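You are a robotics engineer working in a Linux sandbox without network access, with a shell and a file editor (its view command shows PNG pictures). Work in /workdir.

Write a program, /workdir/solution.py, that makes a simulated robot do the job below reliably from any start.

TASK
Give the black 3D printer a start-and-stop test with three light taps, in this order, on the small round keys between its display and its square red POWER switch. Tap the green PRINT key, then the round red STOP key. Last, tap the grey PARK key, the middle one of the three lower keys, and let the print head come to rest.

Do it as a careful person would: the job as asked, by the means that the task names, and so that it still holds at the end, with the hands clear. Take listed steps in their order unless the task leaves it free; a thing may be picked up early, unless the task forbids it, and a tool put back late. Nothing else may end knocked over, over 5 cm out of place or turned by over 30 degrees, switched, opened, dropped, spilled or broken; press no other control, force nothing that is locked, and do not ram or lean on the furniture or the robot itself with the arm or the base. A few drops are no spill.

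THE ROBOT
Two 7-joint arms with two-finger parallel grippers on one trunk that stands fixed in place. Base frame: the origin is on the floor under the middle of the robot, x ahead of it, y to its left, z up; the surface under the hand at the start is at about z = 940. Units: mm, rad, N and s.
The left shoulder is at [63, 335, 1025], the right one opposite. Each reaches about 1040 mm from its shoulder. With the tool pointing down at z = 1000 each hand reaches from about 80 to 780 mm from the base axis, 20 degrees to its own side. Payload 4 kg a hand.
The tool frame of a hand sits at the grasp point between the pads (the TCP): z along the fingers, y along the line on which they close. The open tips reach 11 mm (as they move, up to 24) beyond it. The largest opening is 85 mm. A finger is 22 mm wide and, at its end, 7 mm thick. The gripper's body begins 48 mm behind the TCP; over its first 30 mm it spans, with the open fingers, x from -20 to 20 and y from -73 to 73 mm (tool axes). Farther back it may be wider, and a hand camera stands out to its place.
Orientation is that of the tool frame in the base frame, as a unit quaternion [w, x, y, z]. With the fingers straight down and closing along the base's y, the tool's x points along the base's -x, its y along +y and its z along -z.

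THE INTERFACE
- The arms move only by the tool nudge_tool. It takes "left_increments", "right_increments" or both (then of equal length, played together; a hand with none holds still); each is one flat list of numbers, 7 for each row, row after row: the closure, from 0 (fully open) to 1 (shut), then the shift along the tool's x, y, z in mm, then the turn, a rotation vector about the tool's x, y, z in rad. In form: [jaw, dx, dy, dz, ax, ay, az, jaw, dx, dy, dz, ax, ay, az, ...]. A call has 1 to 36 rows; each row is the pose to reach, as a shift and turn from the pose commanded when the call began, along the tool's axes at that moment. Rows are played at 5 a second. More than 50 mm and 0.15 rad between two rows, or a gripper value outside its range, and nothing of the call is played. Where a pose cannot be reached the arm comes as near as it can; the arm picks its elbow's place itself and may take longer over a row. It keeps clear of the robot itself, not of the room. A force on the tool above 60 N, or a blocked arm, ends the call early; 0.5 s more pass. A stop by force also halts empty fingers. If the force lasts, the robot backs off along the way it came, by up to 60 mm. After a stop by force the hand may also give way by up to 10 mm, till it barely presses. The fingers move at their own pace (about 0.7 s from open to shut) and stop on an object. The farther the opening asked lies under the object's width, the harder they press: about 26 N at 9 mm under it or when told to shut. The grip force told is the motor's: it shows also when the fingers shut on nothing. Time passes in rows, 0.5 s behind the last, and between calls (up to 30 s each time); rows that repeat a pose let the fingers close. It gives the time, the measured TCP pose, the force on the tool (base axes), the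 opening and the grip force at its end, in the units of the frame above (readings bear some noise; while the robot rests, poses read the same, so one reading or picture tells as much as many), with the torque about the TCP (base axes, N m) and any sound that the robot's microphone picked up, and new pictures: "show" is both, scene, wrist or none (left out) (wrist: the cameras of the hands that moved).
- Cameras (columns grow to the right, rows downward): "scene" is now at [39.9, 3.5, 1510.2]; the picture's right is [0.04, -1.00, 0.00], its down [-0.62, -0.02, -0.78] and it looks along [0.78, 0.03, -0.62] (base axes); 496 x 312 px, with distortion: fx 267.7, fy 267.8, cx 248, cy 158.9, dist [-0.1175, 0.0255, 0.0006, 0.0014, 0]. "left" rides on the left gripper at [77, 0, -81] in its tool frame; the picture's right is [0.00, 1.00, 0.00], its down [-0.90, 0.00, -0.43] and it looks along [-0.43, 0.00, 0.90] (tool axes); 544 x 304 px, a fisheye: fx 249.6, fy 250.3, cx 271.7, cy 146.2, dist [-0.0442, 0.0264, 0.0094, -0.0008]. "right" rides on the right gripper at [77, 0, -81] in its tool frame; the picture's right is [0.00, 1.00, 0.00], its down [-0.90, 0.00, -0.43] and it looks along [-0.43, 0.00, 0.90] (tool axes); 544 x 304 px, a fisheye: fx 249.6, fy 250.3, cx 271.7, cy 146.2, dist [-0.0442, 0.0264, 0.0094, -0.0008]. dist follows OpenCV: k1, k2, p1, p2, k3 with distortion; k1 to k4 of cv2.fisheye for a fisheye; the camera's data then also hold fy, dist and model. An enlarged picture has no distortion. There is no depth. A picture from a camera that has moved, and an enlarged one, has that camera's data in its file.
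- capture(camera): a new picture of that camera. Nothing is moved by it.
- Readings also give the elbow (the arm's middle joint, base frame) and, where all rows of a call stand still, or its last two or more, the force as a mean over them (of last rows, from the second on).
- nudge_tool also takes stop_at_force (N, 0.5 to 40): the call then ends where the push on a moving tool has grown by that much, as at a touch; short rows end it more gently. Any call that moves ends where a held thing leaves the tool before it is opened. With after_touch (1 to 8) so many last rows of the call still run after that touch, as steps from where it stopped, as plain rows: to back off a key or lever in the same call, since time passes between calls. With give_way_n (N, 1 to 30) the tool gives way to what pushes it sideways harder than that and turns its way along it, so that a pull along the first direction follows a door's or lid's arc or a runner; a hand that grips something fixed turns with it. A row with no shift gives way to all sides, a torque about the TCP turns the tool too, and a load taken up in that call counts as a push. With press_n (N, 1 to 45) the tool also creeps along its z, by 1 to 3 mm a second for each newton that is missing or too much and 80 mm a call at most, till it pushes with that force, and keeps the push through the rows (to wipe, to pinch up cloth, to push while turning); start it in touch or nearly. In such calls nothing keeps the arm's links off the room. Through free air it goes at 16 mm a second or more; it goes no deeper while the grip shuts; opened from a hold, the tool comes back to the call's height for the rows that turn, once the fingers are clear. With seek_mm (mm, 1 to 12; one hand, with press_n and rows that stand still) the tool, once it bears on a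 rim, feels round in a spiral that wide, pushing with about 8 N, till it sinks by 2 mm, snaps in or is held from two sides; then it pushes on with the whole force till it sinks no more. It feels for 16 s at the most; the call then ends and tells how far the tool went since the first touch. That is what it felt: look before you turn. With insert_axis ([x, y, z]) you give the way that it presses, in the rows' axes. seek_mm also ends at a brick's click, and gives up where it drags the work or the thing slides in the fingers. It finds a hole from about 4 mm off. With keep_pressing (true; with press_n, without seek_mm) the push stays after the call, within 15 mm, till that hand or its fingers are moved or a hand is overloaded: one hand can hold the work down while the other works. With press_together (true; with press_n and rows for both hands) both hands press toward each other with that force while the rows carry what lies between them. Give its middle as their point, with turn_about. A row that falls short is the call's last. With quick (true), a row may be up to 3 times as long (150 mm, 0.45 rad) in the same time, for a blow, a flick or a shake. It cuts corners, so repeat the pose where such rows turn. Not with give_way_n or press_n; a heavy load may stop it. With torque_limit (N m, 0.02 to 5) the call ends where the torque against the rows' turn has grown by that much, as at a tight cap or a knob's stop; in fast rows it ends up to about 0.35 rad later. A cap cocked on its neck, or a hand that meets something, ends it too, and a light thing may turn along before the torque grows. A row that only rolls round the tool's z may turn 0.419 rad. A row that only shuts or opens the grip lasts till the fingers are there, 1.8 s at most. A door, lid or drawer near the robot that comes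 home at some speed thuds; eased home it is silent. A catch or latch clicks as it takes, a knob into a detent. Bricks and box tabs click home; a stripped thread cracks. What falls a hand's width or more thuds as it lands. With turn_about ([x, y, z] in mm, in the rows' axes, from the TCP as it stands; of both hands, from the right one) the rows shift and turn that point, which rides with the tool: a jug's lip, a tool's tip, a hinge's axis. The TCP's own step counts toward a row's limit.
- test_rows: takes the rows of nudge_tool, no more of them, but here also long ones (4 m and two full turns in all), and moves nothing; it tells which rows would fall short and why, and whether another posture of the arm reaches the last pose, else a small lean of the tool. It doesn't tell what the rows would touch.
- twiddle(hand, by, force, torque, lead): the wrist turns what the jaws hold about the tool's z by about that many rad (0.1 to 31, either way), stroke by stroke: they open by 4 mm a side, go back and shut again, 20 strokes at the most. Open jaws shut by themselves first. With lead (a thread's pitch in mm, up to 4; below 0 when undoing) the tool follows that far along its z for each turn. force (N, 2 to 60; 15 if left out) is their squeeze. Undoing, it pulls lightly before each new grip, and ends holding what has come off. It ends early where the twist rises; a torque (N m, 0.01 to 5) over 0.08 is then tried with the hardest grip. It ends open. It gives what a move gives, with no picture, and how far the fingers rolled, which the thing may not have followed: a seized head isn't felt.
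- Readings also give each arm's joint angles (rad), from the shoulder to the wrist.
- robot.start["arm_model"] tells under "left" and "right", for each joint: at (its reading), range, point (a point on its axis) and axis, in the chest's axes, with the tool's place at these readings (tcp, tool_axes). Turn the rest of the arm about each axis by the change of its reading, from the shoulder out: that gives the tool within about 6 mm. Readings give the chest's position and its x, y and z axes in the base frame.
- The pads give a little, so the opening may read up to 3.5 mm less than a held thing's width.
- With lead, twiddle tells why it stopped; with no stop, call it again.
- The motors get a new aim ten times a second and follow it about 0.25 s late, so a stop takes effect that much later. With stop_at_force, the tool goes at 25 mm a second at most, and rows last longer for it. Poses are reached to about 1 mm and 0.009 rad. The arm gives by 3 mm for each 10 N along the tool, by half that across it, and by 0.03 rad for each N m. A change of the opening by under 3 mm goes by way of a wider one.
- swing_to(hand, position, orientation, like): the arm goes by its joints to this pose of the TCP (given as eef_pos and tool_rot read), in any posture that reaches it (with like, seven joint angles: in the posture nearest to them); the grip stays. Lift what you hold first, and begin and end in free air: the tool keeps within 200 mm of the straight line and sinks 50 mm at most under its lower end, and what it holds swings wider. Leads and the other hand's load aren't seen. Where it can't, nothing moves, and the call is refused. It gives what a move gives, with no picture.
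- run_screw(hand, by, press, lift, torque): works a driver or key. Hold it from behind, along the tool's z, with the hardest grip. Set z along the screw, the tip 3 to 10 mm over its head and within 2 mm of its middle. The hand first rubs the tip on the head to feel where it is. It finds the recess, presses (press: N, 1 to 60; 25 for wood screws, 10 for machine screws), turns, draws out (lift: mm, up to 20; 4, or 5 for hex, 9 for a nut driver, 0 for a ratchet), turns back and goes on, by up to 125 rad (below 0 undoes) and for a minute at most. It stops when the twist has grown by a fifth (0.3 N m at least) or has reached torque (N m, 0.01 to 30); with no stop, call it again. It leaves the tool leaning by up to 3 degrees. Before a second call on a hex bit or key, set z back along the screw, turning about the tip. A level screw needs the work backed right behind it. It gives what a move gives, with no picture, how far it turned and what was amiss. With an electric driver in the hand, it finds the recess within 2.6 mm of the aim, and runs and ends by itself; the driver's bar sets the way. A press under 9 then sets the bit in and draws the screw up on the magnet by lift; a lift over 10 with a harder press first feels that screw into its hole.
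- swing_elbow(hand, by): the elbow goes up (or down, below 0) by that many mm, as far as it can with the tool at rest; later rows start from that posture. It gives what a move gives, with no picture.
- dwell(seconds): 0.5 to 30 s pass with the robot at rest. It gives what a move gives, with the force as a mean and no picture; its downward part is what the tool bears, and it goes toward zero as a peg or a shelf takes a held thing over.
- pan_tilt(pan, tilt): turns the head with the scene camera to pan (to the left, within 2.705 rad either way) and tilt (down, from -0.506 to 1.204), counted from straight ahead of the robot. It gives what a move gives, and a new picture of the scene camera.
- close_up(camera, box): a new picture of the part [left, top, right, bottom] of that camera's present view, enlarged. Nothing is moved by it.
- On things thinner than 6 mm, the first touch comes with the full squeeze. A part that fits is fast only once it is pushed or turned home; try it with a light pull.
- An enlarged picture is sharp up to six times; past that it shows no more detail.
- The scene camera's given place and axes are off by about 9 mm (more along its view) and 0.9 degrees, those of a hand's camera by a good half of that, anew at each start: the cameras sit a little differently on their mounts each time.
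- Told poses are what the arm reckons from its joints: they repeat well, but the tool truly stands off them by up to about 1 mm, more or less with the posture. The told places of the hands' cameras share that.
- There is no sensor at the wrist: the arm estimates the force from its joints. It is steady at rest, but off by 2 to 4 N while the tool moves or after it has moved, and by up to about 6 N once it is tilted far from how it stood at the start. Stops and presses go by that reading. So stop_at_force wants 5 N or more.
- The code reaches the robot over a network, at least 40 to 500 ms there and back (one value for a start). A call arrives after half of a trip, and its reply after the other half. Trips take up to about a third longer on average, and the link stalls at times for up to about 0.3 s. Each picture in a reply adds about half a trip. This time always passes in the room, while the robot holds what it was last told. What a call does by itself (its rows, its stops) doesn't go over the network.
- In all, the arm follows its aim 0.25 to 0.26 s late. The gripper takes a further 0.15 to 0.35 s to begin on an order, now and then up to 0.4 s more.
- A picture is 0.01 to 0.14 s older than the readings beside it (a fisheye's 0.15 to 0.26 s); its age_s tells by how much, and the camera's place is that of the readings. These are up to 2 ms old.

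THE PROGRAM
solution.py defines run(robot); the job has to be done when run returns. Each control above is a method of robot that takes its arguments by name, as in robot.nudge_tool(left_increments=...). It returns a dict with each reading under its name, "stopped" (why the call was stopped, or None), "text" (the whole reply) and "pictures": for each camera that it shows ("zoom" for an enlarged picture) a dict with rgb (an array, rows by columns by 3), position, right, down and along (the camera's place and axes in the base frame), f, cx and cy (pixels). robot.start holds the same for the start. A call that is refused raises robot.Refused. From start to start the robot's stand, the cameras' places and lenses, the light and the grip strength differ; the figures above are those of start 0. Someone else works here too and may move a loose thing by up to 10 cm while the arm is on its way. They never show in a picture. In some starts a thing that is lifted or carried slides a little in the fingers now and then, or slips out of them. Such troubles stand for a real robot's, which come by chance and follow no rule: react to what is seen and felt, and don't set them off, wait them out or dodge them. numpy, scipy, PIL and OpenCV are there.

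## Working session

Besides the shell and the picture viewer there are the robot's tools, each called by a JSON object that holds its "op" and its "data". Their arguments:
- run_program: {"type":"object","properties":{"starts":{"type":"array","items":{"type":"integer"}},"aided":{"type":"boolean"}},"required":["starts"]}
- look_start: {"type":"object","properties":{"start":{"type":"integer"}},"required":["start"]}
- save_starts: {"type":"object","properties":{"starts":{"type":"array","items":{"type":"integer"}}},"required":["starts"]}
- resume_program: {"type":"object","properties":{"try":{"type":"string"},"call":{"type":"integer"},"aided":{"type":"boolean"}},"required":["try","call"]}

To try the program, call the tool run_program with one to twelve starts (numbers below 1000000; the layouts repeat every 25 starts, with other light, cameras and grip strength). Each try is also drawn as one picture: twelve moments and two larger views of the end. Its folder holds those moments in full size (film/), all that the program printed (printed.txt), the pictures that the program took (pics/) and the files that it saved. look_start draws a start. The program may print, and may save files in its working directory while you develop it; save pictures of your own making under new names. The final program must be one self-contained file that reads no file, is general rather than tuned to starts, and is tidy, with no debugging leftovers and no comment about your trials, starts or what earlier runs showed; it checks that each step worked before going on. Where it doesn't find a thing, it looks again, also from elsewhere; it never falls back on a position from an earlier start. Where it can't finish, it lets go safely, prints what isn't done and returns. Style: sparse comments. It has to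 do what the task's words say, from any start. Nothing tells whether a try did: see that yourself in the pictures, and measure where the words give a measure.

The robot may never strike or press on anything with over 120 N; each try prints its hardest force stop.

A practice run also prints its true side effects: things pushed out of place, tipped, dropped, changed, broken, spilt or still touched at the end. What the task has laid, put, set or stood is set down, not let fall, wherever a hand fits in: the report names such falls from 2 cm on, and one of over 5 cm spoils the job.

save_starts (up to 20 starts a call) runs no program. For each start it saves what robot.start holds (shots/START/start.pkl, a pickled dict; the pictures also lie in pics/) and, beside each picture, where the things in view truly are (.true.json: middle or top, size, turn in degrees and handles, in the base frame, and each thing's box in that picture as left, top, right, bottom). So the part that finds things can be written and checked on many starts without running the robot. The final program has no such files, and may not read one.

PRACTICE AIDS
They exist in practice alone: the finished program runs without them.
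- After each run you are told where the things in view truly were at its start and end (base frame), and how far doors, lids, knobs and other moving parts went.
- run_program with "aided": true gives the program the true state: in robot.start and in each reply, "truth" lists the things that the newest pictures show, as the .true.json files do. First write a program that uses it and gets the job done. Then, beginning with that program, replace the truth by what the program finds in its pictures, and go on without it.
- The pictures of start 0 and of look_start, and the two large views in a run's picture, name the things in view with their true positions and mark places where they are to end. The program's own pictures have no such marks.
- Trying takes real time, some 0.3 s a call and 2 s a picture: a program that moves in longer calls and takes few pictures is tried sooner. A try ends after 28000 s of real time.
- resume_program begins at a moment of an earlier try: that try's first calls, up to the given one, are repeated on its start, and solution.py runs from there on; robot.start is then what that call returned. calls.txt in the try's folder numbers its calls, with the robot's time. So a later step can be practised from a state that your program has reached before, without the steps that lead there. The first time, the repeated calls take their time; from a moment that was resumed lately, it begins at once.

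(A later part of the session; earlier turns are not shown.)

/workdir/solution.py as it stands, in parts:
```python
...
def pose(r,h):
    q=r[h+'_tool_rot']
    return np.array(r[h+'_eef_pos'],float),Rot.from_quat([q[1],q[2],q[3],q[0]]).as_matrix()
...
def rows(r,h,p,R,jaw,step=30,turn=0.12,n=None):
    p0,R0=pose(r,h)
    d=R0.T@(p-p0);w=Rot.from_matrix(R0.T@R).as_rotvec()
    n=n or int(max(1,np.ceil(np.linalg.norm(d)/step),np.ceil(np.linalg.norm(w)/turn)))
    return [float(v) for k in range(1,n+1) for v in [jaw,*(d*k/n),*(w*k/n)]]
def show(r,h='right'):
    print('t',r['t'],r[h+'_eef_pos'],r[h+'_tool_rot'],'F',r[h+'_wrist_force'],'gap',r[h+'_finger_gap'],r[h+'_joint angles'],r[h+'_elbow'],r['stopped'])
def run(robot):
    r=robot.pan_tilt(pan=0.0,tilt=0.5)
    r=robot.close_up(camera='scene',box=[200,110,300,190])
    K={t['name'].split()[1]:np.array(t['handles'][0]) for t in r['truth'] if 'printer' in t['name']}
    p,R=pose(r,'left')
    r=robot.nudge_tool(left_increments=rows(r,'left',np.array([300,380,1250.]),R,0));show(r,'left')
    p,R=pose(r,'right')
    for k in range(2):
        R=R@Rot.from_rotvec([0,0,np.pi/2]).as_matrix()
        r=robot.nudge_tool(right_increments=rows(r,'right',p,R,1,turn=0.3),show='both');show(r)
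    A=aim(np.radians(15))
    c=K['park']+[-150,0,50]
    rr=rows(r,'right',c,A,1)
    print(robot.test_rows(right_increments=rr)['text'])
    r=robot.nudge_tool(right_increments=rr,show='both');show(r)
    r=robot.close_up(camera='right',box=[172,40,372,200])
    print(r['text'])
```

{"op": "run_program", "data": {"starts": [0], "aided": true}}

```text
start 0: the program crashed; ended at 2 s after 2 calls; force stops 0; side effects: none; picture: runs/004_start0/film.png
truly, at the start (base frame, mm): cylinder middle [510.0, 250.0, 1013.0], turned 90.0 degrees; finished tray middle [510.0, 250.0, 957.0], turned 92.0 degrees; bench scale tare button middle [464.0, 440.0, 959.0], slid to -0.0 (shut 0.0, open 2.0); cube with shifted layers middle [631.0, 327.0, 952.0], turned 136.0 degrees; gauge ring middle [685.0, 210.0, 952.0], turned 90.0 degrees
truly, at the end (base frame, mm): printer print key middle [831.0, 64.0, 1112.0], slid to -0.0 (shut 0.0, open 3.0); printer stop key middle [831.0, 12.0, 1112.0], slid to -0.0 (shut 0.0, open 3.0); printer park key middle [831.0, 38.0, 1078.0], slid to -0.0 (shut 0.0, open 3.0); cylinder middle [510.0, 250.0, 1013.0], turned 90.0 degrees; finished tray middle [510.0, 250.0, 957.0], turned 92.0 degrees; bench scale tare button middle [464.0, 440.0, 959.0], slid to -0.0 (shut 0.0, open 2.0); cube with shifted layers middle [631.0, 327.0, 952.0], turned 136.0 degrees; gauge ring middle [685.0, 210.0, 952.0], turned 90.0 degrees
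truly, parts that move: bench scale tare button slides from 0 (shut) to 2 (open) mm: -0 at the start, -0 to -0 on the way, -0 at the end; printer print key slides from 0 (shut) to 3 (open) mm: -0 at the start, -0 to -0 on the way, -0 at the end; printer stop key slides from 0 (shut) to 3 (open) mm: -0 at the start, -0 to -0 on the way, -0 at the end; printer park key slides from 0 (shut) to 3 (open) mm: -0 at the start, -0 to -0 on the way, -0 at the end
Traceback (most recent call last):
  File "solution.py", line 21, in run
    p,R=pose(r,'left')
        ~~~~^^^^^^^^^^
  File "solution.py", line 5, in pose
    q=r[h+'_tool_rot']
      ~^^^^^^^^^^^^^^^
KeyError: 'left_tool_rot'
```

```bash
cd /workdir; sed -i "s/    r=robot.close_up(camera='scene',box=\[200,110,300,190\])/    z=robot.close_up(camera='scene',box=[200,110,300,190]);print(z.keys(),r.keys())/; s/for t in r\['truth'\] if/for t in z['truth'] if/" solution.py
```

```text
(no output)
```

{"op": "run_program", "data": {"starts": [0], "aided": true}}

```text
start 0: the program ran to its end; ended at 13 s after 8 calls; force stops 0; side effects: none; picture: runs/005_start0/film.png
truly, at the start (base frame, mm): cylinder middle [510.0, 250.0, 1013.0], turned 90.0 degrees; finished tray middle [510.0, 250.0, 957.0], turned 92.0 degrees; bench scale tare button middle [464.0, 440.0, 959.0], slid to -0.0 (shut 0.0, open 2.0); cube with shifted layers middle [631.0, 327.0, 952.0], turned 136.0 degrees; gauge ring middle [685.0, 210.0, 952.0], turned 90.0 degrees
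truly, at the end (base frame, mm): printer print key middle [831.0, 64.0, 1112.0], slid to -0.0 (shut 0.0, open 3.0); printer stop key middle [831.0, 12.0, 1112.0], slid to -0.0 (shut 0.0, open 3.0); printer park key middle [831.0, 38.0, 1078.0], slid to -0.0 (shut 0.0, open 3.0); printer home key middle [831.0, 69.0, 1078.0], slid to -0.0 (shut 0.0, open 3.0); printer heat key middle [831.0, 7.0, 1078.0], slid to -0.0 (shut 0.0, open 3.0); printer power switch middle [829.0, 55.0, 1009.0], turned to 12.0 degrees (shut -12.0, open 12.0); upright cable chain middle [879.0, -44.0, 1155.0], slid to 0.0 (shut -2.0, open 168.0); gauge ring middle [685.0, 210.0, 952.0], turned 90.0 degrees; print platform middle [810.0, -168.0, 1036.0], slid to 0.0 (shut 0.0, open 160.0); filament printer middle [906.0, -134.0, 1212.0], turned 90.0 degrees; bristle brush middle [810.0, 210.0, 957.0], turned -170.0 degrees; cylinder middle [510.0, 250.0, 1013.0], turned 90.0 degrees; glue stick cap middle [740.0, 335.0, 1022.0], turned -100.0 degrees; print head middle [904.0, -123.0, 1289.0], slid to -0.0 (shut -5.0, open 125.0); finished tray middle [510.0, 250.0, 957.0], turned 92.0 degrees; glue stick middle [740.0, 335.0, 982.0], turned -100.0 degrees
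truly, parts that move: bench scale tare button slides from 0 (shut) to 2 (open) mm: -0 at the start, -0 to -0 on the way, -0 at the end; printer print key slides from 0 (shut) to 3 (open) mm: -0 at the start, -0 to -0 on the way, -0 at the end; printer stop key slides from 0 (shut) to 3 (open) mm: -0 at the start, -0 to -0 on the way, -0 at the end; printer park key slides from 0 (shut) to 3 (open) mm: -0 at the start, -0 to -0 on the way, -0 at the end; printer heat key slides from 0 (shut) to 3 (open) mm: -0 at the start, -0 to -0 on the way, -0 at the end; printer home key slides from 0 (shut) to 3 (open) mm: -0 at the start, -0 to -0 on the way, -0 at the end; printer power switch turns from -12 (shut) to 12 (open) degrees: 12 at the start, 12 to 12 on the way, 12 at the end; upright cable chain slides from -2 (shut) to 168 (open) mm: 0 at the start, 0 to 0 on the way, 0 at the end
dict_keys(['stopped', 'text', '3.87 times; it has an f, cx and cy of its own', 'truth', 'pictures']) dict_keys(['stopped', 'text', 't', 'left_eef_pos', 'left_tool_rot', 'left_wrist_force', 'left_ft_torque', 'left_finger_gap', 'left_finger_force', 'left_joint angles', 'left_elbow', 'right_eef_pos', 'right_tool_rot', 'right_wrist_force', 'right_ft_torque', 'right_finger_gap', 'right_finger_force', 'right_joint angles', 'right_elbow', 'chest position', 'chest axes', 'head pan, tilt', 'truth', 'pictures'])
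t 4.3 [300.4, 380.1, 1249.8] [0.0, 0.0, 1.0, -0.001] F [-0.8, 0.5, -2.4] gap 85.3 [0.967, -0.234, 0.824, 1.323, 0.185, 1.974, 3.06] [13.0, 411.1, 1435.0] None
t 6.5 [356.3, -121.4, 1222.5] [0.003, 0.708, 0.706, -0.001] F [-0.4, -0.7, 1.2] gap 0.0 [0.894, 0.143, 0.353, 1.141, -0.045, 1.864, 1.011] [104.1, -285.1, 1440.9] None
t 8.9 [355.8, -121.3, 1222.6] [-0.004, 1.0, 0.001, 0.0] F [0.5, 0.1, 0.4] gap 0.0 [1.206, 0.155, 0.771, 1.157, -0.122, 1.868, -0.475] [92.0, -267.0, 1440.0] None
every row is in reach
t 12.6 [676.6, 38.2, 1127.5] [0.001, 0.794, 0.003, 0.608] F [0.9, -0.5, -1.0] gap 0.0 [1.545, 0.864, 1.272, 1.62, 0.653, 0.129, -1.532] [78.0, -6.0, 1293.0] None
2.37 times; it has an f, cx and cy of its own
```

```bash
cd /workdir; ls runs/005_start0/pics; cat > grid.py <<'E'
import sys,cv2,numpy as np,glob,os
def grid(files,cols=3,out='m.png',s=1):
    ims=[]
    for f in files:
        im=cv2.imread(f); c=np.zeros((312,544,3),np.uint8)
        if im.shape[0]>312 or im.shape[1]>544:
            k=min(312/im.shape[0],544/im.shape[1]); im=cv2.resize(im,None,fx=k,fy=k,interpolation=cv2.INTER_AREA)[:312,:544]
        c[:im.shape[0],:im.shape[1]]=im
        if s!=1:c=cv2.resize(c,None,fx=s,fy=s,interpolation=cv2.INTER_CUBIC if s>1 else cv2.INTER_AREA)
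        cv2.putText(c,f.split('/')[-3][-10:]+' '+os.path.basename(f)[:-4],(3,14),0,0.45,(0,255,255),1)
        ims.append(c)
    while len(ims)%cols: ims.append(np.zeros_like(ims[0]))
    cv2.imwrite(out,np.vstack([np.hstack(ims[i:i+cols]) for i in range(0,len(ims),cols)]))
if __name__=='__main__':
    grid(sys.argv[3:],int(sys.argv[1]),s=float(sys.argv[2]))
E
python3 grid.py 3 1 $(ls runs/005_start0/pics/*.png | tail -9)
```

```text
000_left.json
000_left.png
000_right.json
000_right.png
000_scene.json
000_scene.png
001_scene.json
001_scene.png
002_zoom.json
002_zoom.png
004_right.json
004_right.png
004_scene.json
004_scene.png
005_right.json
005_right.png
005_scene.json
005_scene.png
007_right.json
007_right.png
007_scene.json
007_scene.png
008_zoom.json
008_zoom.png
```

View /workdir/m.png

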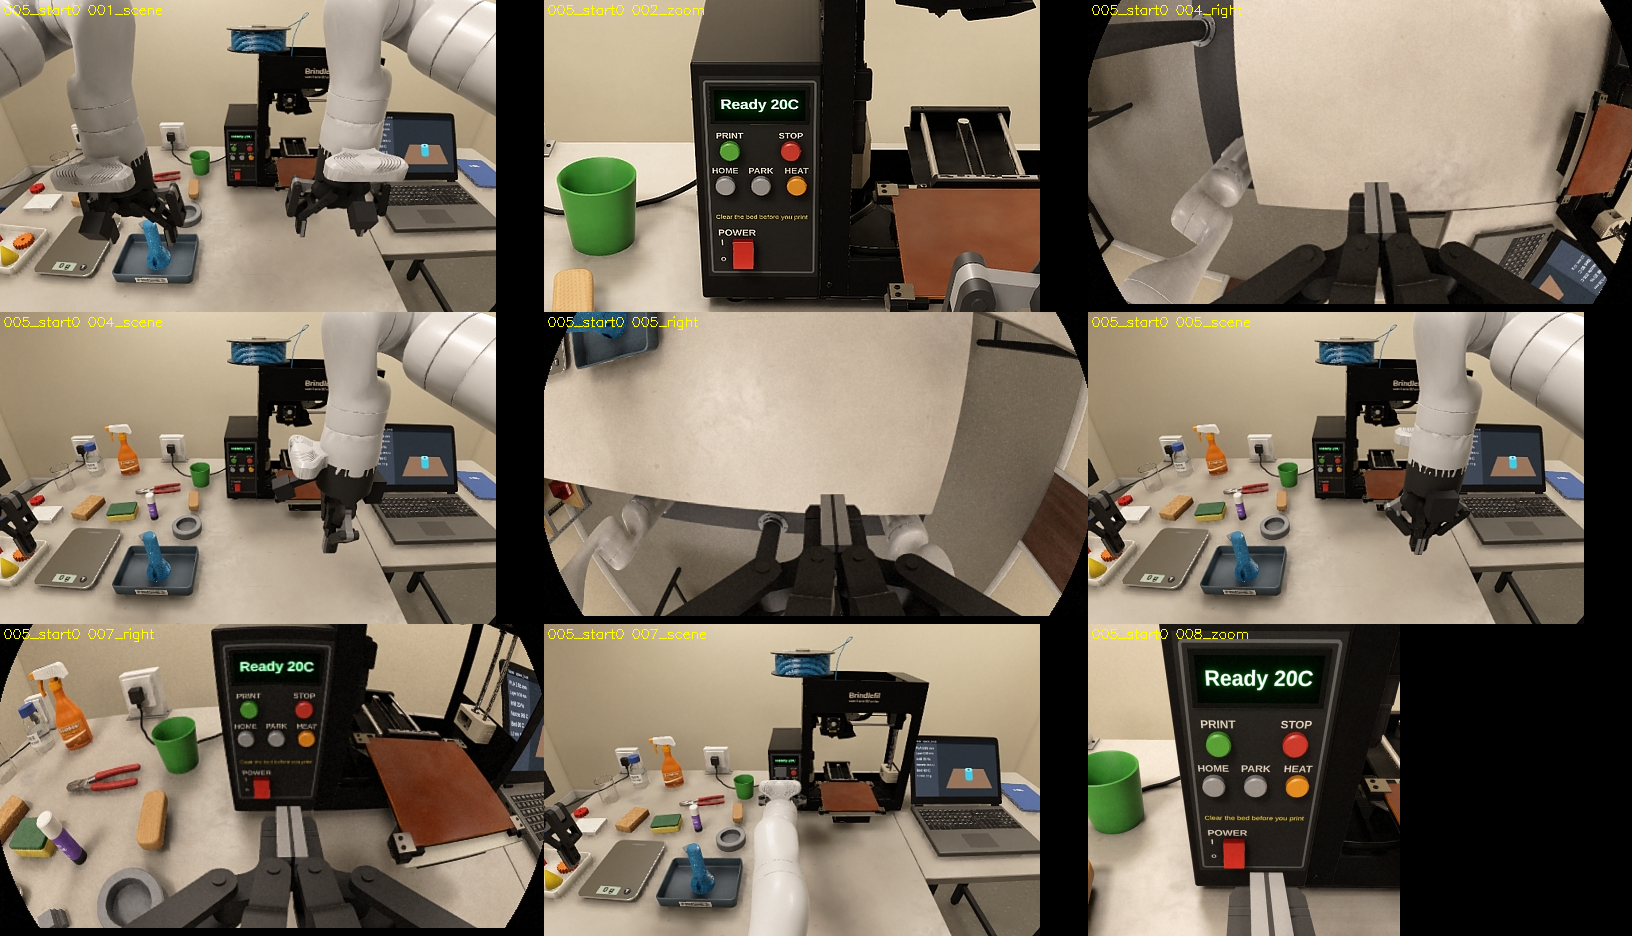

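```bash
cd /workdir; cat > kin.py <<'E'
import pickle,numpy as np
from scipy.spatial.transform import Rotation as Rot
from scipy.optimize import least_squares
np.set_printoptions(precision=2,suppress=True,linewidth=150)
d=pickle.load(open('shots/0/start.pkl','rb'))
def fk(q,h='right'):
    m=d['arm_model'][h];R=np.eye(3);t=np.zeros(3);pts=[]
    for i in range(7):
        a=np.array(m['axis'][i]);p=np.array(m['point'][i])
        pts.append(R@p+t+[0,0,1024.7])
        Ri=Rot.from_rotvec(a/np.linalg.norm(a)*(q[i]-m['at'][i])).as_matrix()
        t=R@(p-Ri@p)+t;R=R@Ri
    return R@np.array(m['tcp'])+t+[0,0,1024.7],R@np.array(m['tool_axes']).T,pts
def aim(p):
    z=np.array([np.cos(p),0,-np.sin(p)]);x=np.array([np.sin(p),0,np.cos(p)])
    return np.column_stack([x,np.cross(z,x),z])
def ik(p,R,q0):
    def f(q):
        a,B,pts=fk(q)
        return np.r_[a-p,300*Rot.from_matrix(B.T@R).as_rotvec(),0.5*q[2],0.01*(q-q0)]
    return least_squares(f,q0).x
if __name__=='__main__':
    print(fk([1.545, 0.864, 1.272, 1.62, 0.653, 0.129, -1.532])[0])
    q0=np.array(d['right_joint angles'])
    for p in ([620,38,1150],[677,38,1128],[805,64,1112],[855,-38,1078]):
        for g in ([0.8,0.5,0,1.5,1.2,-0.9,-1.5],[0.8,0.5,0,1.5,-1.5,0.9,1]):
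            q=ik(np.array(p,float),aim(np.radians(15)),np.array(g));print(p,q,fk(q)[2][3])
    for g in ([0.8,0.5,0,1.5,1.2,-0.9,-1.5],[0.8,0.5,0,1.5,-1.5,0.9,1]):
        q=ik(np.array([620,38,1150.]),aim(np.radians(15)),np.array(g))
        for s in np.linspace(0,1,9):
            a,B,pts=fk(q0+s*(q-q0));print(s,a,B[:,2],pts[5])
E
python3 kin.py
```

```text
[ 676.28   38.14 1127.12]
[620, 38, 1150] [ 0.95  0.46  0.    1.68  1.68  0.91 -2.1 ] [ 173.18 -180.27 1401.35]
[620, 38, 1150] [ 0.95  0.46  0.    1.69 -1.46 -0.91  1.04] [ 173.23 -180.3  1401.34]
[677, 38, 1128] [ 0.86  0.56  0.    1.59  1.75  0.84 -2.12] [ 210.7  -164.35 1380.98]
[677, 38, 1128] [ 0.86  0.56  0.    1.59 -1.39 -0.84  1.02] [ 210.77 -164.39 1380.97]
[805, 64, 1112] [ 0.72  0.81  0.    1.16  1.64  0.69 -1.88] [ 292.73 -132.1  1314.11]
[805, 64, 1112] [ 0.72  0.81  0.    1.16 -1.5  -0.69  1.26] [ 292.78 -132.15 1314.1 ]
[855, -38, 1078] [ 0.53  0.81  0.    1.29  1.95  0.55 -2.16] [ 324.67 -180.85 1315.89]
[855, -38, 1078] [ 0.53  0.81  0.    1.29 -1.19 -0.55  0.98] [ 324.74 -180.98 1315.88]
0.0 [ 355.53 -120.36 1221.67] [-0.  0. -1.] [ 355.92 -120.7  1531.16]
0.125 [ 406.28 -142.28 1192.28] [ 0.13 -0.16 -0.98] [ 366.26  -93.7  1495.31]
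0.25 [ 456.03 -160.82 1175.2 ] [ 0.27 -0.3  -0.91] [ 371.88  -67.8  1458.14]
0.375 [ 504.13 -169.36 1169.57] [ 0.42 -0.41 -0.81] [ 372.94  -43.54 1420.07]
0.5 [ 548.68 -162.37 1172.  ] [ 0.58 -0.46 -0.68] [ 369.7   -21.42 1381.49]
0.625 [ 586.58 -136.58 1177.22] [ 0.72 -0.44 -0.53] [ 362.49   -1.86 1342.82]
0.75 [ 613.77  -91.84 1179.03] [ 0.85 -0.34 -0.4 ] [ 351.68   14.77 1304.45]
0.875 [ 626.07  -31.46 1171.47] [ 0.93 -0.19 -0.31] [ 337.71   28.16 1266.78]
1.0 [ 620.   38. 1150.] [ 0.97  0.   -0.26] [ 321.06   38.1  1230.17]
0.0 [ 355.53 -120.36 1221.67] [-0.  0. -1.] [ 355.92 -120.7  1531.16]
0.125 [ 388.52   -4.76 1199.69] [ 0.07  0.29 -0.96] [ 366.27  -93.69 1495.3 ]
0.25 [ 413.4   100.99 1202.03] [ 0.13  0.54 -0.83] [ 371.88  -67.79 1458.11]
0.375 [ 443.18  181.68 1219.68] [ 0.23  0.73 -0.65] [ 372.94  -43.54 1420.01]
0.5 [ 485.1   227.46 1238.11] [ 0.37  0.8  -0.46] [ 369.7   -21.42 1381.41]
0.625 [ 536.85  233.64 1243.11] [ 0.56  0.76 -0.32] [ 362.47   -1.88 1342.69]
0.75 [ 587.    200.2  1226.83] [ 0.76  0.6  -0.25] [ 351.65   14.72 1304.28]
0.875 [ 619.51  131.73 1191.68] [ 0.91  0.33 -0.24] [ 337.66   28.08 1266.56]
1.0 [ 620.   38. 1150.] [ 0.97  0.   -0.26] [ 320.99   37.96 1229.9 ]
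```

```bash
cd /workdir; python3 - <<'E'
s=open('solution.py').read()
s=s[:s.index('def run(robot)')]
s+='''
def quat(R):
    q=Rot.from_matrix(R).as_quat();return [float(v) for v in (q[3],*q[:3])]
def run(robot):
    r=robot.pan_tilt(pan=0.0,tilt=0.5)
    z=robot.close_up(camera='scene',box=[200,110,300,190])
    K={t['name'].split()[1]:np.array(t['handles'][0]) for t in z['truth'] if 'printer' in t['name'] and 'key' in t['name']}
    p,R=pose(r,'left')
    rr=rows(r,'left',np.array([300,380,1250.]),R,0)
    r=robot.nudge_tool(left_increments=rr,right_increments=[1,0,0,0,0,0,0]*(len(rr)//7));show(r,'left')
    A=aim(np.radians(15))
    c=K['park']+[-200,0,70]
    r=robot.swing_to(hand='right',position=list(map(float,c)),orientation=quat(A),like=[0.95,0.46,0,1.68,1.68,0.91,-2.1]);show(r)
    print(r['text'])
    robot.capture(camera='right')
    tip=np.array([8,0,24.])
    for k in ['print','stop','park']:
        p=K[k]-A@tip-[15,0,0]
        r=robot.nudge_tool(right_increments=rows(r,'right',p,A,1,step=20),show='wrist');show(r)
        r=robot.nudge_tool(right_increments=rows(r,'right',p+[8,0,0],A,1,step=20));show(r)
        rr=rows(r,'right',p+[24,0,0],A,1,step=1)
        b=A.T@np.array([-10,0,0.])
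        rr+=[1,*b,0,0,0,1,*(2*b),0,0,0]
        r=robot.nudge_tool(right_increments=[float(v) for v in rr],stop_at_force=6,after_touch=2,show='both');show(r)
        print(r['text'])
        r=robot.nudge_tool(right_increments=rows(r,'right',K['park']+[-130,0,55],A,1,step=20),show='both');show(r)
        for i in range(4):
            r=robot.dwell(seconds=2)
            print(r['t'],[l for l in r['text'].split('\\n') if 'sound' in l or 'hear' in l])
            z=robot.capture(camera='scene')
            print([(t['name'],t['centre'],t.get('now')) for t in z['truth'] if 'print' in t['name'] and 'key' not in t['name'] or 'chain' in t['name']])
            robot.capture(camera='right')
'''
open('solution.py','w').write(s)
E
```

```text
(no output)
```

{"op": "run_program", "data": {"starts": [0], "aided": true}}

```text
start 0: the program ran to its end; ended at 87 s after 53 calls; force stops 0; side effects: none; picture: runs/006_start0/film.png
truly, at the start (base frame, mm): cylinder middle [510.0, 250.0, 1013.0], turned 90.0 degrees; finished tray middle [510.0, 250.0, 957.0], turned 92.0 degrees; bench scale tare button middle [464.0, 440.0, 959.0], slid to -0.0 (shut 0.0, open 2.0); cube with shifted layers middle [631.0, 327.0, 952.0], turned 136.0 degrees; gauge ring middle [685.0, 210.0, 952.0], turned 90.0 degrees
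truly, at the end (base frame, mm): printer print key middle [831.0, 64.0, 1112.0], slid to -0.0 (shut 0.0, open 3.0); printer stop key middle [831.0, 12.0, 1112.0], slid to -0.0 (shut 0.0, open 3.0); printer park key middle [831.0, 38.0, 1078.0], slid to -0.0 (shut 0.0, open 3.0); printer heat key middle [831.0, 7.0, 1078.0], slid to -0.0 (shut 0.0, open 3.0); printer home key middle [831.0, 69.0, 1078.0], slid to -0.0 (shut 0.0, open 3.0); printer power switch middle [829.0, 55.0, 1009.0], turned to 12.0 degrees (shut -12.0, open 12.0); upright cable chain middle [879.0, -44.0, 1155.0], slid to 0.5 (shut -2.0, open 168.0); gauge ring middle [685.0, 210.0, 952.0], turned 90.0 degrees; filament printer middle [906.0, -134.0, 1212.0], turned 90.0 degrees; print platform middle [810.0, -168.0, 1036.0], slid to 0.0 (shut 0.0, open 160.0); bristle brush middle [810.0, 210.0, 957.0], turned -170.0 degrees; print head middle [904.0, -123.0, 1288.0], slid to -0.0 (shut -5.0, open 125.0); cylinder middle [510.0, 250.0, 1013.0], turned 90.0 degrees; glue stick cap middle [740.0, 335.0, 1022.0], turned -100.0 degrees; finished tray middle [510.0, 250.0, 957.0], turned 92.0 degrees; glue stick middle [740.0, 335.0, 982.0], turned -100.0 degrees
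truly, parts that move: bench scale tare button slides from 0 (shut) to 2 (open) mm: -0 at the start, -0 to -0 on the way, -0 at the end; printer print key slides from 0 (shut) to 3 (open) mm: -0 at the start, -0 to -0 on the way, -0 at the end; printer stop key slides from 0 (shut) to 3 (open) mm: -0 at the start, -0 to -0 on the way, -0 at the end; printer park key slides from 0 (shut) to 3 (open) mm: -0 at the start, -0 to -0 on the way, -0 at the end; printer heat key slides from 0 (shut) to 3 (open) mm: -0 at the start, -0 to -0 on the way, -0 at the end; printer home key slides from 0 (shut) to 3 (open) mm: -0 at the start, -0 to -0 on the way, -0 at the end; printer power switch turns from -12 (shut) to 12 (open) degrees: 12 at the start, 12 to 12 on the way, 12 at the end; upright cable chain slides from -2 (shut) to 168 (open) mm: 0 at the start, 0 to 66.5 on the way, 0.5 at the end
 0.785, 0.028, 1.339, 1.815, 0.695, -2.133] [287.2, -136.9, 1322.1] None
t 67.2 [794.2, 37.5, 1077.6] [0.001, 0.791, 0.0, 0.612] F [1.7, 0.4, -0.6] gap 0.0 [0.719, 0.798, 0.031, 1.319, 1.822, 0.689, -2.126] [290.0, -135.9, 1319.0] None
t 71.7 [768.5, 37.7, 1077.8] [0.001, 0.791, 0.0, 0.612] F [2.3, -0.3, -2.2] gap 0.0 [0.747, 0.756, 0.028, 1.405, 1.852, 0.728, -2.182] [276.0, -138.1, 1331.0] None
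t: 71.7
left_eef_pos: [300.4, 379.9, 1249.8]
left_tool_rot: [-0.001, 0.0, 1.0, 0.001]
left_wrist_force: [0.2, 0.2, -0.5]
left_ft_torque: [0.1, 0.14, -0.04]
left_finger_gap: 85.3
left_finger_force: 0.0
left_joint angles: [0.96, -0.232, 0.819, 1.323, 0.185, 1.974, 3.06]
left_elbow: [13.0, 410.1, 1435.0]
right_eef_pos: [768.5, 37.7, 1077.8]
right_tool_rot: [0.001, 0.791, 0.0, 0.612]
right_wrist_force: [2.3, -0.3, -2.2]
right_ft_torque: [0.03, -0.16, -0.2]
right_finger_gap: 0.0
right_finger_force: 15.3
right_joint angles: [0.747, 0.756, 0.028, 1.405, 1.852, 0.728, -2.182]
right_elbow: [276.0, -138.1, 1331.0]
right joints allow a turn about the tool's z of: [0.873, -5.236]
a touch in row 15; it went on from row 18
chest position: [-0.0, 0.2, 1024.7]
chest axes: [[1.0, 0.0, 0.0], [0.0, 1.0, 0.0], [0.0, 0.0, 1.0]]
head pan, tilt: [-0.002, 0.501]
heard: click
t 73.6 [696.4, 38.5, 1132.3] [0.001, 0.793, 0.001, 0.609] F [2.0, 0.2, -0.6] gap 0.0 [0.82, 0.583, -0.009, 1.538, 1.742, 0.81, -2.082] [222.1, -163.9, 1375.9] None
76.5 []
[('printer power switch', [829.0, 55.0, 1009.0], 12.0), ('upright cable chain', [879.0, -44.0, 1150.0], 5.8), ('filament printer', [906.0, -134.0, 1212.0], None), ('print platform', [810.0, -168.0, 1036.0], 0.1), ('print head', [904.0, -123.0, 1275.0], -0.0)]
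79.9 []
[('printer power switch', [829.0, 55.0, 1009.0], 12.0), ('upright cable chain', [879.0, -44.0, 1155.0], 0.5), ('filament printer', [906.0, -134.0, 1212.0], None), ('print platform', [810.0, -168.0, 1036.0], 0.0), ('print head', [904.0, -123.0, 1288.0], -0.0)]
83.2 []
[('printer power switch', [829.0, 55.0, 1009.0], 12.0), ('upright cable chain', [879.0, -44.0, 1155.0], 0.5), ('filament printer', [906.0, -134.0, 1212.0], None), ('print platform', [810.0, -168.0, 1036.0], 0.0), ('print head', [904.0, -123.0, 1288.0], -0.0)]
86.5 []
[('printer power switch', [829.0, 55.0, 1009.0], 12.0), ('upright cable chain', [879.0, -44.0, 1155.0], 0.5), ('filament printer', [906.0, -134.0, 1212.0], None), ('print platform', [810.0, -168.0, 1036.0], 0.0), ('print head', [904.0, -123.0, 1288.0], -0.0)]
```

```bash
cd /workdir; grep -v -E "^(left_|right_|chest|head|dict)" runs/006_start0/printed.txt | cut -c1-330; ls runs/006_start0/pics/*.png | xargs -n1 basename | tr '\n' ' '; cd runs/006_start0/pics; cd /workdir; python3 grid.py 3 1 $(ls runs/006_start0/pics/*.png | sed -n '6,23p')
```

```text
t 4.3 [300.4, 379.9, 1250.0] [-0.001, 0.0, 1.0, -0.001] F [-1.0, 0.9, -1.9] gap 85.3 [0.963, -0.234, 0.824, 1.323, 0.183, 1.974, 3.061] [13.0, 410.1, 1435.0] None
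t 18.4 [626.9, 38.3, 1147.8] [0.001, 0.794, 0.0, 0.607] F [1.8, -2.0, -2.5] gap 0.0 [0.927, 0.473, -0.017, 1.669, 1.684, 0.909, -2.089] [179.1, -180.1, 1398.9] None
t: 18.4
t 21.4 [787.0, 64.2, 1110.8] [0.001, 0.792, 0.002, 0.61] F [0.4, 0.3, -0.7] gap 0.0 [0.749, 0.782, 0.012, 1.225, 1.67, 0.709, -1.939] [281.0, -132.0, 1322.9] None
t 22.4 [794.9, 63.5, 1111.2] [-0.003, 0.793, -0.002, 0.61] F [-0.1, 0.9, 0.3] gap 0.0 [0.738, 0.794, 0.01, 1.201, 1.662, 0.698, -1.93] [285.9, -132.0, 1319.9] None
t 27.0 [768.9, 63.4, 1111.2] [-0.003, 0.793, -0.003, 0.61] F [2.2, 1.0, -1.1] gap 0.0 [0.773, 0.75, 0.017, 1.286, 1.688, 0.728, -1.99] [269.1, -133.1, 1332.1] None
t: 27.0
right joints allow a turn about the tool's z of: [1.047, -5.061]
a touch in row 14; it went on from row 17
heard: click
t 28.7 [696.6, 38.1, 1133.1] [-0.002, 0.792, 0.002, 0.61] F [1.3, -0.9, -1.8] gap 0.0 [0.833, 0.579, 0.012, 1.541, 1.744, 0.796, -2.091] [219.0, -163.0, 1376.9] None
31.6 []
[('printer power switch', [829.0, 55.0, 1009.0], 12.0), ('upright cable chain', [879.0, -44.0, 1099.0], 56.7), ('filament printer', [906.0, -134.0, 1212.0], None), ('print head', [904.0, -178.0, 1148.0], 54.1), ('print platform', [893.0, -168.0, 1036.0], 83.1)]
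34.9 []
[('printer power switch', [829.0, 55.0, 1009.0], 12.0), ('upright cable chain', [879.0, -44.0, 1089.0], 66.4), ('filament printer', [906.0, -134.0, 1212.0], None), ('print head', [904.0, -173.0, 1123.0], 50.0), ('print platform', [899.0, -168.0, 1036.0], 89.0)]
38.2 []
[('printer power switch', [829.0, 55.0, 1009.0], 12.0), ('upright cable chain', [879.0, -44.0, 1090.0], 65.5), ('filament printer', [906.0, -134.0, 1212.0], None), ('print head', [904.0, -170.0, 1126.0], 46.6), ('print platform', [895.0, -168.0, 1036.0], 85.6)]
41.5 []
[('printer power switch', [829.0, 55.0, 1009.0], 12.0), ('upright cable chain', [879.0, -44.0, 1091.0], 64.6), ('filament printer', [906.0, -134.0, 1212.0], None), ('print head', [904.0, -167.0, 1128.0], 43.4), ('print platform', [887.0, -168.0, 1036.0], 77.4)]
t 43.8 [786.8, 11.9, 1110.3] [0.002, 0.793, 0.0, 0.609] F [1.2, 0.0, -0.5] gap 0.0 [0.696, 0.707, 0.04, 1.374, 1.787, 0.649, -2.07] [273.1, -159.1, 1344.2] None
t 44.8 [794.8, 12.2, 1110.4] [0.002, 0.793, 0.0, 0.609] F [0.6, -0.6, -0.6] gap 0.0 [0.688, 0.723, 0.04, 1.346, 1.777, 0.641, -2.053] [278.0, -158.1, 1340.0] None
t 49.2 [768.6, 11.8, 1110.7] [0.001, 0.793, 0.001, 0.609] F [1.5, 1.0, -1.7] gap 0.0 [0.716, 0.679, 0.037, 1.433, 1.813, 0.675, -2.112] [263.0, -161.3, 1352.0] None
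t: 49.2
right joints allow a turn about the tool's z of: [1.047, -5.236]
a touch in row 14; it went on from row 17
heard: click
t 51.0 [697.3, 37.3, 1133.5] [0.0, 0.795, 0.0, 0.606] F [0.5, 0.3, -1.7] gap 0.0 [0.822, 0.578, -0.003, 1.531, 1.723, 0.798, -2.063] [221.1, -165.0, 1377.1] None
53.9 []
[('printer power switch', [829.0, 55.0, 1009.0], 12.0), ('upright cable chain', [879.0, -44.0, 1092.0], 63.1), ('filament printer', [906.0, -134.0, 1212.0], None), ('print platform', [890.0, -168.0, 1036.0], 80.1), ('print head', [904.0, -184.0, 1131.0], 60.8)]
57.1 []
[('printer power switch', [829.0, 55.0, 1009.0], 12.0), ('upright cable chain', [879.0, -44.0, 1092.0], 63.1), ('filament printer', [906.0, -134.0, 1212.0], None), ('print platform', [890.0, -168.0, 1036.0], 80.1), ('print head', [904.0, -184.0, 1131.0], 60.8)]
60.4 []
[('printer power switch', [829.0, 55.0, 1009.0], 12.0), ('upright cable chain', [879.0, -44.0, 1092.0], 63.1), ('filament printer', [906.0, -134.0, 1212.0], None), ('print platform', [890.0, -168.0, 1036.0], 80.1), ('print head', [904.0, -184.0, 1131.0], 60.8)]
63.7 []
[('printer power switch', [829.0, 55.0, 1009.0], 12.0), ('upright cable chain', [879.0, -44.0, 1092.0], 63.1), ('filament printer', [906.0, -134.0, 1212.0], None), ('print platform', [890.0, -168.0, 1036.0], 80.1), ('print head', [904.0, -184.0, 1131.0], 60.8)]
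t 66.2 [787.1, 38.3, 1076.3] [-0.002, 0.794, -0.003, 0.608] F [-0.3, 1.4, 1.1] gap 0.0 [0.724, 0.785, 0.028, 1.339, 1.815, 0.695, -2.133] [287.2, -136.9, 1322.1] None
t 67.2 [794.2, 37.5, 1077.6] [0.001, 0.791, 0.0, 0.612] F [1.7, 0.4, -0.6] gap 0.0 [0.719, 0.798, 0.031, 1.319, 1.822, 0.689, -2.126] [290.0, -135.9, 1319.0] None
t 71.7 [768.5, 37.7, 1077.8] [0.001, 0.791, 0.0, 0.612] F [2.3, -0.3, -2.2] gap 0.0 [0.747, 0.756, 0.028, 1.405, 1.852, 0.728, -2.182] [276.0, -138.1, 1331.0] None
t: 71.7
right joints allow a turn about the tool's z of: [0.873, -5.236]
a touch in row 15; it went on from row 18
heard: click
t 73.6 [696.4, 38.5, 1132.3] [0.001, 0.793, 0.001, 0.609] F [2.0, 0.2, -0.6] gap 0.0 [0.82, 0.583, -0.009, 1.538, 1.742, 0.81, -2.082] [222.1, -163.9, 1375.9] None
76.5 []
[('printer power switch', [829.0, 55.0, 1009.0], 12.0), ('upright cable chain', [879.0, -44.0, 1150.0], 5.8), ('filament printer', [906.0, -134.0, 1212.0], None), ('print platform', [810.0, -168.0, 1036.0], 0.1), ('print head', [904.0, -123.0, 1275.0], -0.0)]
79.9 []
[('printer power switch', [829.0, 55.0, 1009.0], 12.0), ('upright cable chain', [879.0, -44.0, 1155.0], 0.5), ('filament printer', [906.0, -134.0, 1212.0], None), ('print platform', [810.0, -168.0, 1036.0], 0.0), ('print head', [904.0, -123.0, 1288.0], -0.0)]
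83.2 []
[('printer power switch', [829.0, 55.0, 1009.0], 12.0), ('upright cable chain', [879.0, -44.0, 1155.0], 0.5), ('filament printer', [906.0, -134.0, 1212.0], None), ('print platform', [810.0, -168.0, 1036.0], 0.0), ('print head', [904.0, -123.0, 1288.0], -0.0)]
86.5 []
[('printer power switch', [829.0, 55.0, 1009.0], 12.0), ('upright cable chain', [879.0, -44.0, 1155.0], 0.5), ('filament printer', [906.0, -134.0, 1212.0], None), ('print platform', [810.0, -168.0, 1036.0], 0.0), ('print head', [904.0, -123.0, 1288.0], -0.0)]
000_left.png 000_right.png 000_scene.png 001_scene.png 002_zoom.png 006_right.png 007_right.png 009_right.png 009_scene.png 010_right.png 010_scene.png 012_scene.png 013_right.png 015_scene.png 016_right.png 018_scene.png 019_right.png 021_scene.png 022_right.png 023_right.png 025_right.png 025_scene.png 026_right.png 026_scene.png 028_scene.png 029_right.png 031_scene.png 032_right.png 034_scene.png 035_right.png 037_scene.png 038_right.png 039_right.png 041_right.png 041_scene.png 042_right.png 042_scene.png 044_scene.png 045_right.png 047_scene.png 048_right.png 050_scene.png 051_right.png 053_scene.png 054_right.png 
```

View /workdir/m.png

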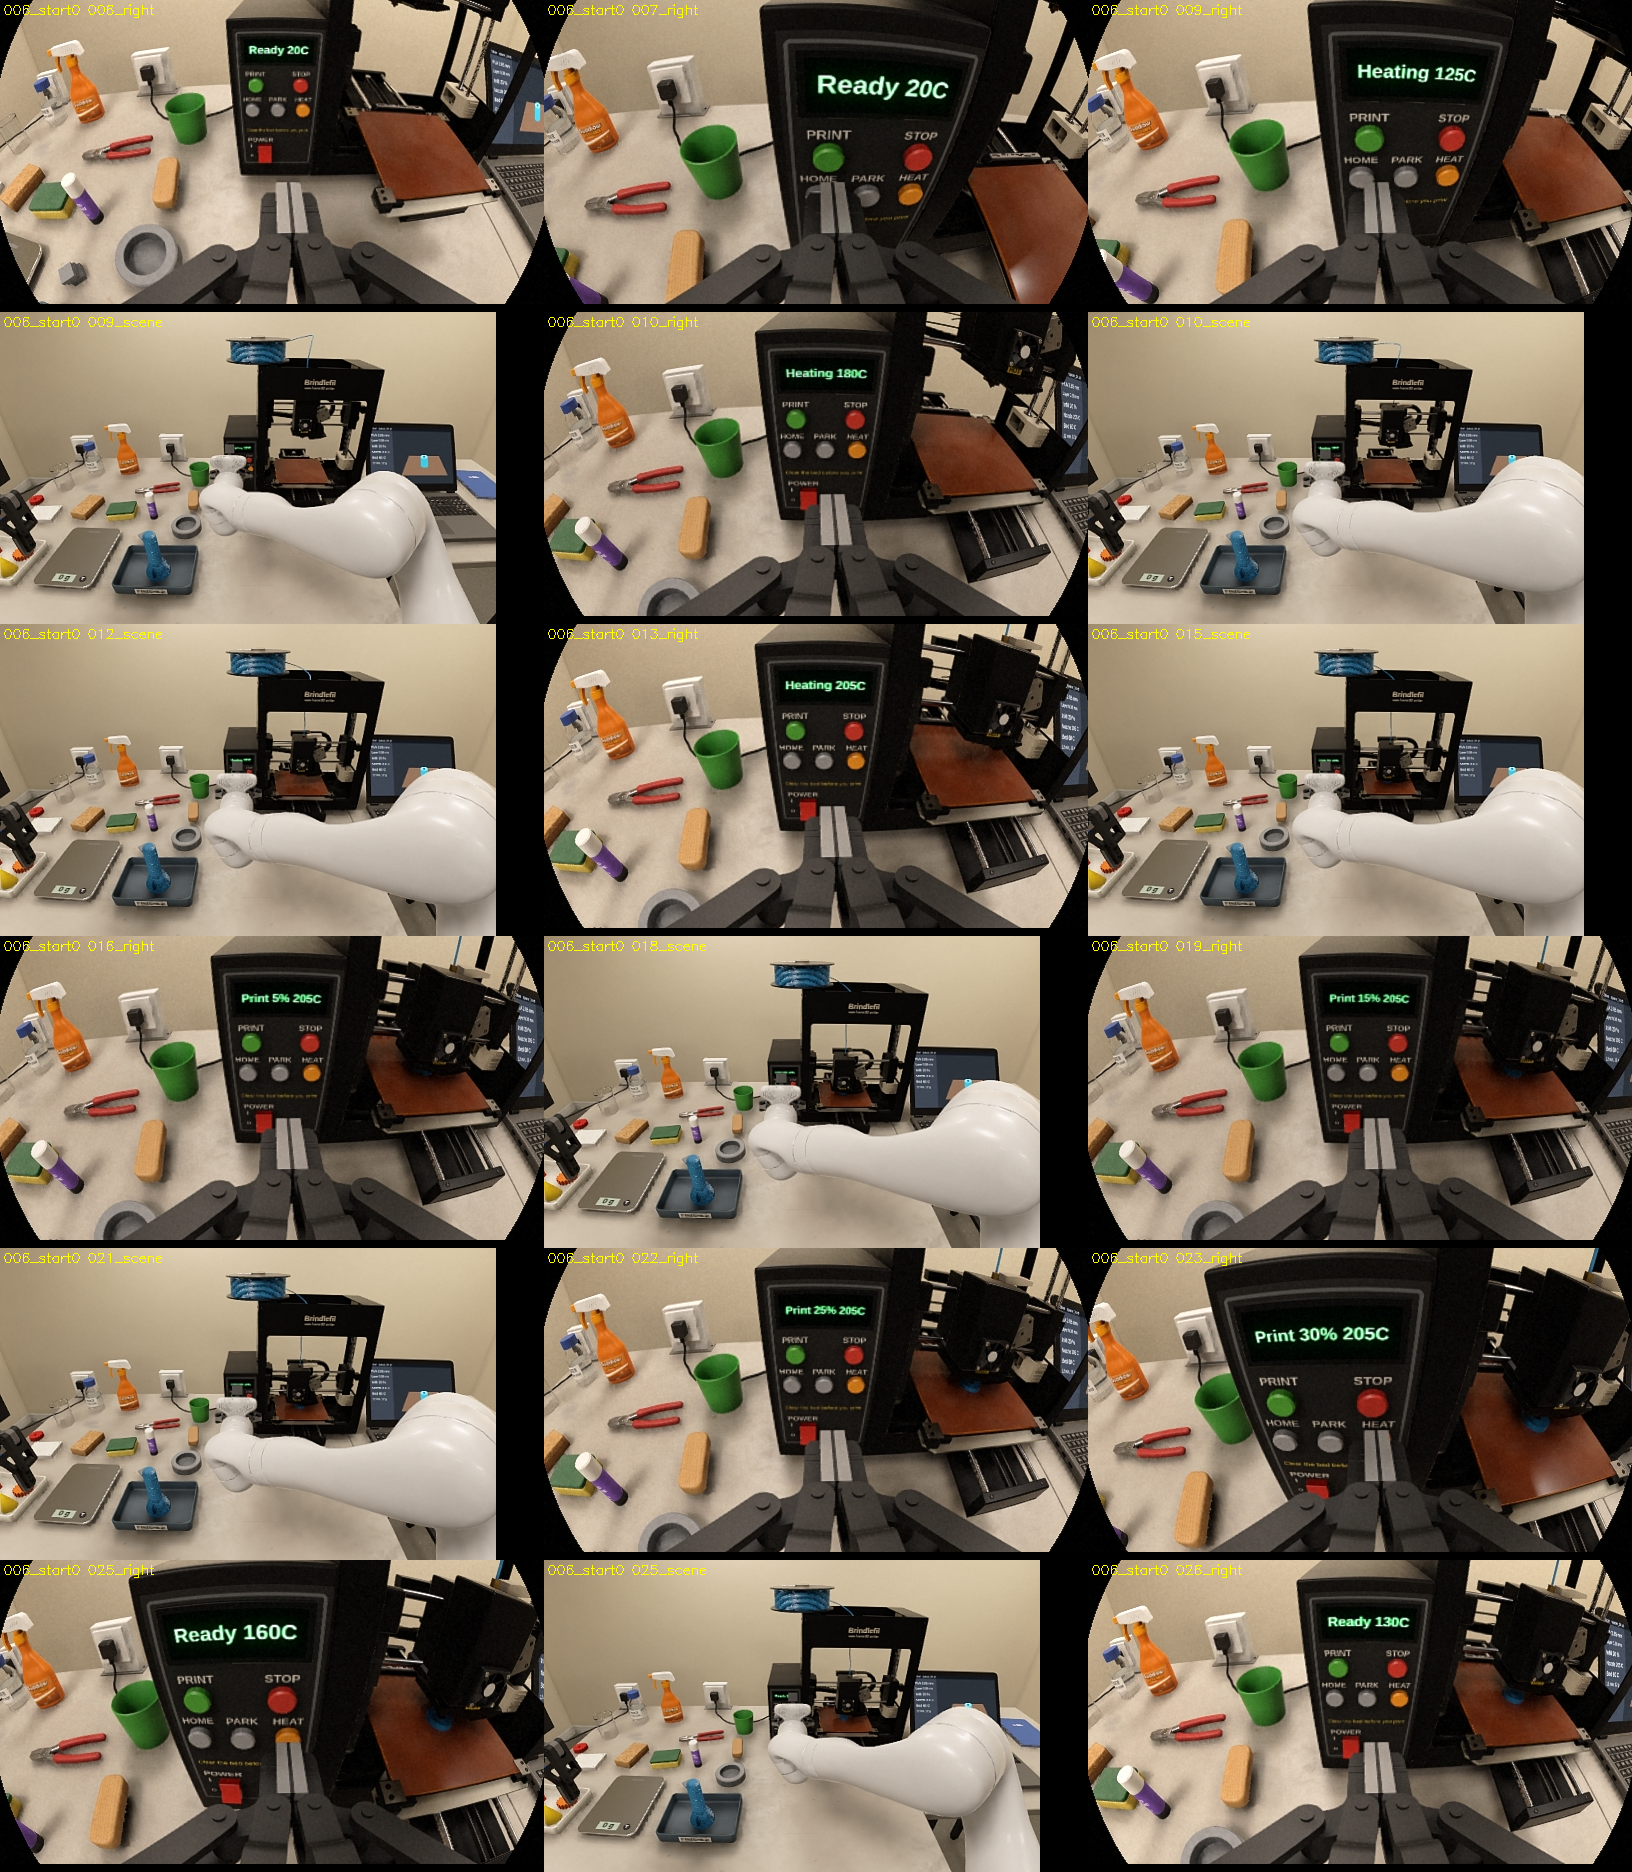

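```bash
cd /workdir; python3 grid.py 3 0.9 $(ls runs/006_start0/pics/*.png | sed -n '31,42p'); cat runs/006_start0/calls.txt | tr '\n' ';'
```

```text
1 1.2 s pan_tilt;2 1.5 s close_up;3 4.3 s nudge_tool;4 18.4 s swing_to;5 18.7 s capture;6 21.4 s nudge_tool;7 22.4 s nudge_tool;8 27.0 s nudge_tool;9 28.7 s nudge_tool;10 31.6 s dwell;11 31.8 s capture;12 32.1 s capture;13 34.9 s dwell;14 35.1 s capture;15 35.4 s capture;16 38.2 s dwell;17 38.4 s capture;18 38.7 s capture;19 41.5 s dwell;20 41.7 s capture;21 42.0 s capture;22 43.8 s nudge_tool;23 44.8 s nudge_tool;24 49.2 s nudge_tool;25 51.0 s nudge_tool;26 53.9 s dwell;27 54.0 s capture;28 54.4 s capture;29 57.1 s dwell;30 57.3 s capture;31 57.6 s capture;32 60.4 s dwell;33 60.6 s capture;34 60.9 s capture;35 63.7 s dwell;36 63.9 s capture;37 64.2 s capture;38 66.2 s nudge_tool;39 67.2 s nudge_tool;40 71.7 s nudge_tool;41 73.6 s nudge_tool;42 76.5 s dwell;43 76.7 s capture;44 77.1 s capture;45 79.9 s dwell;46 80.1 s capture;47 80.4 s capture;48 83.2 s dwell;49 83.4 s capture;50 83.7 s capture;51 86.5 s dwell;52 86.7 s capture;53 87.0 s capture;
```

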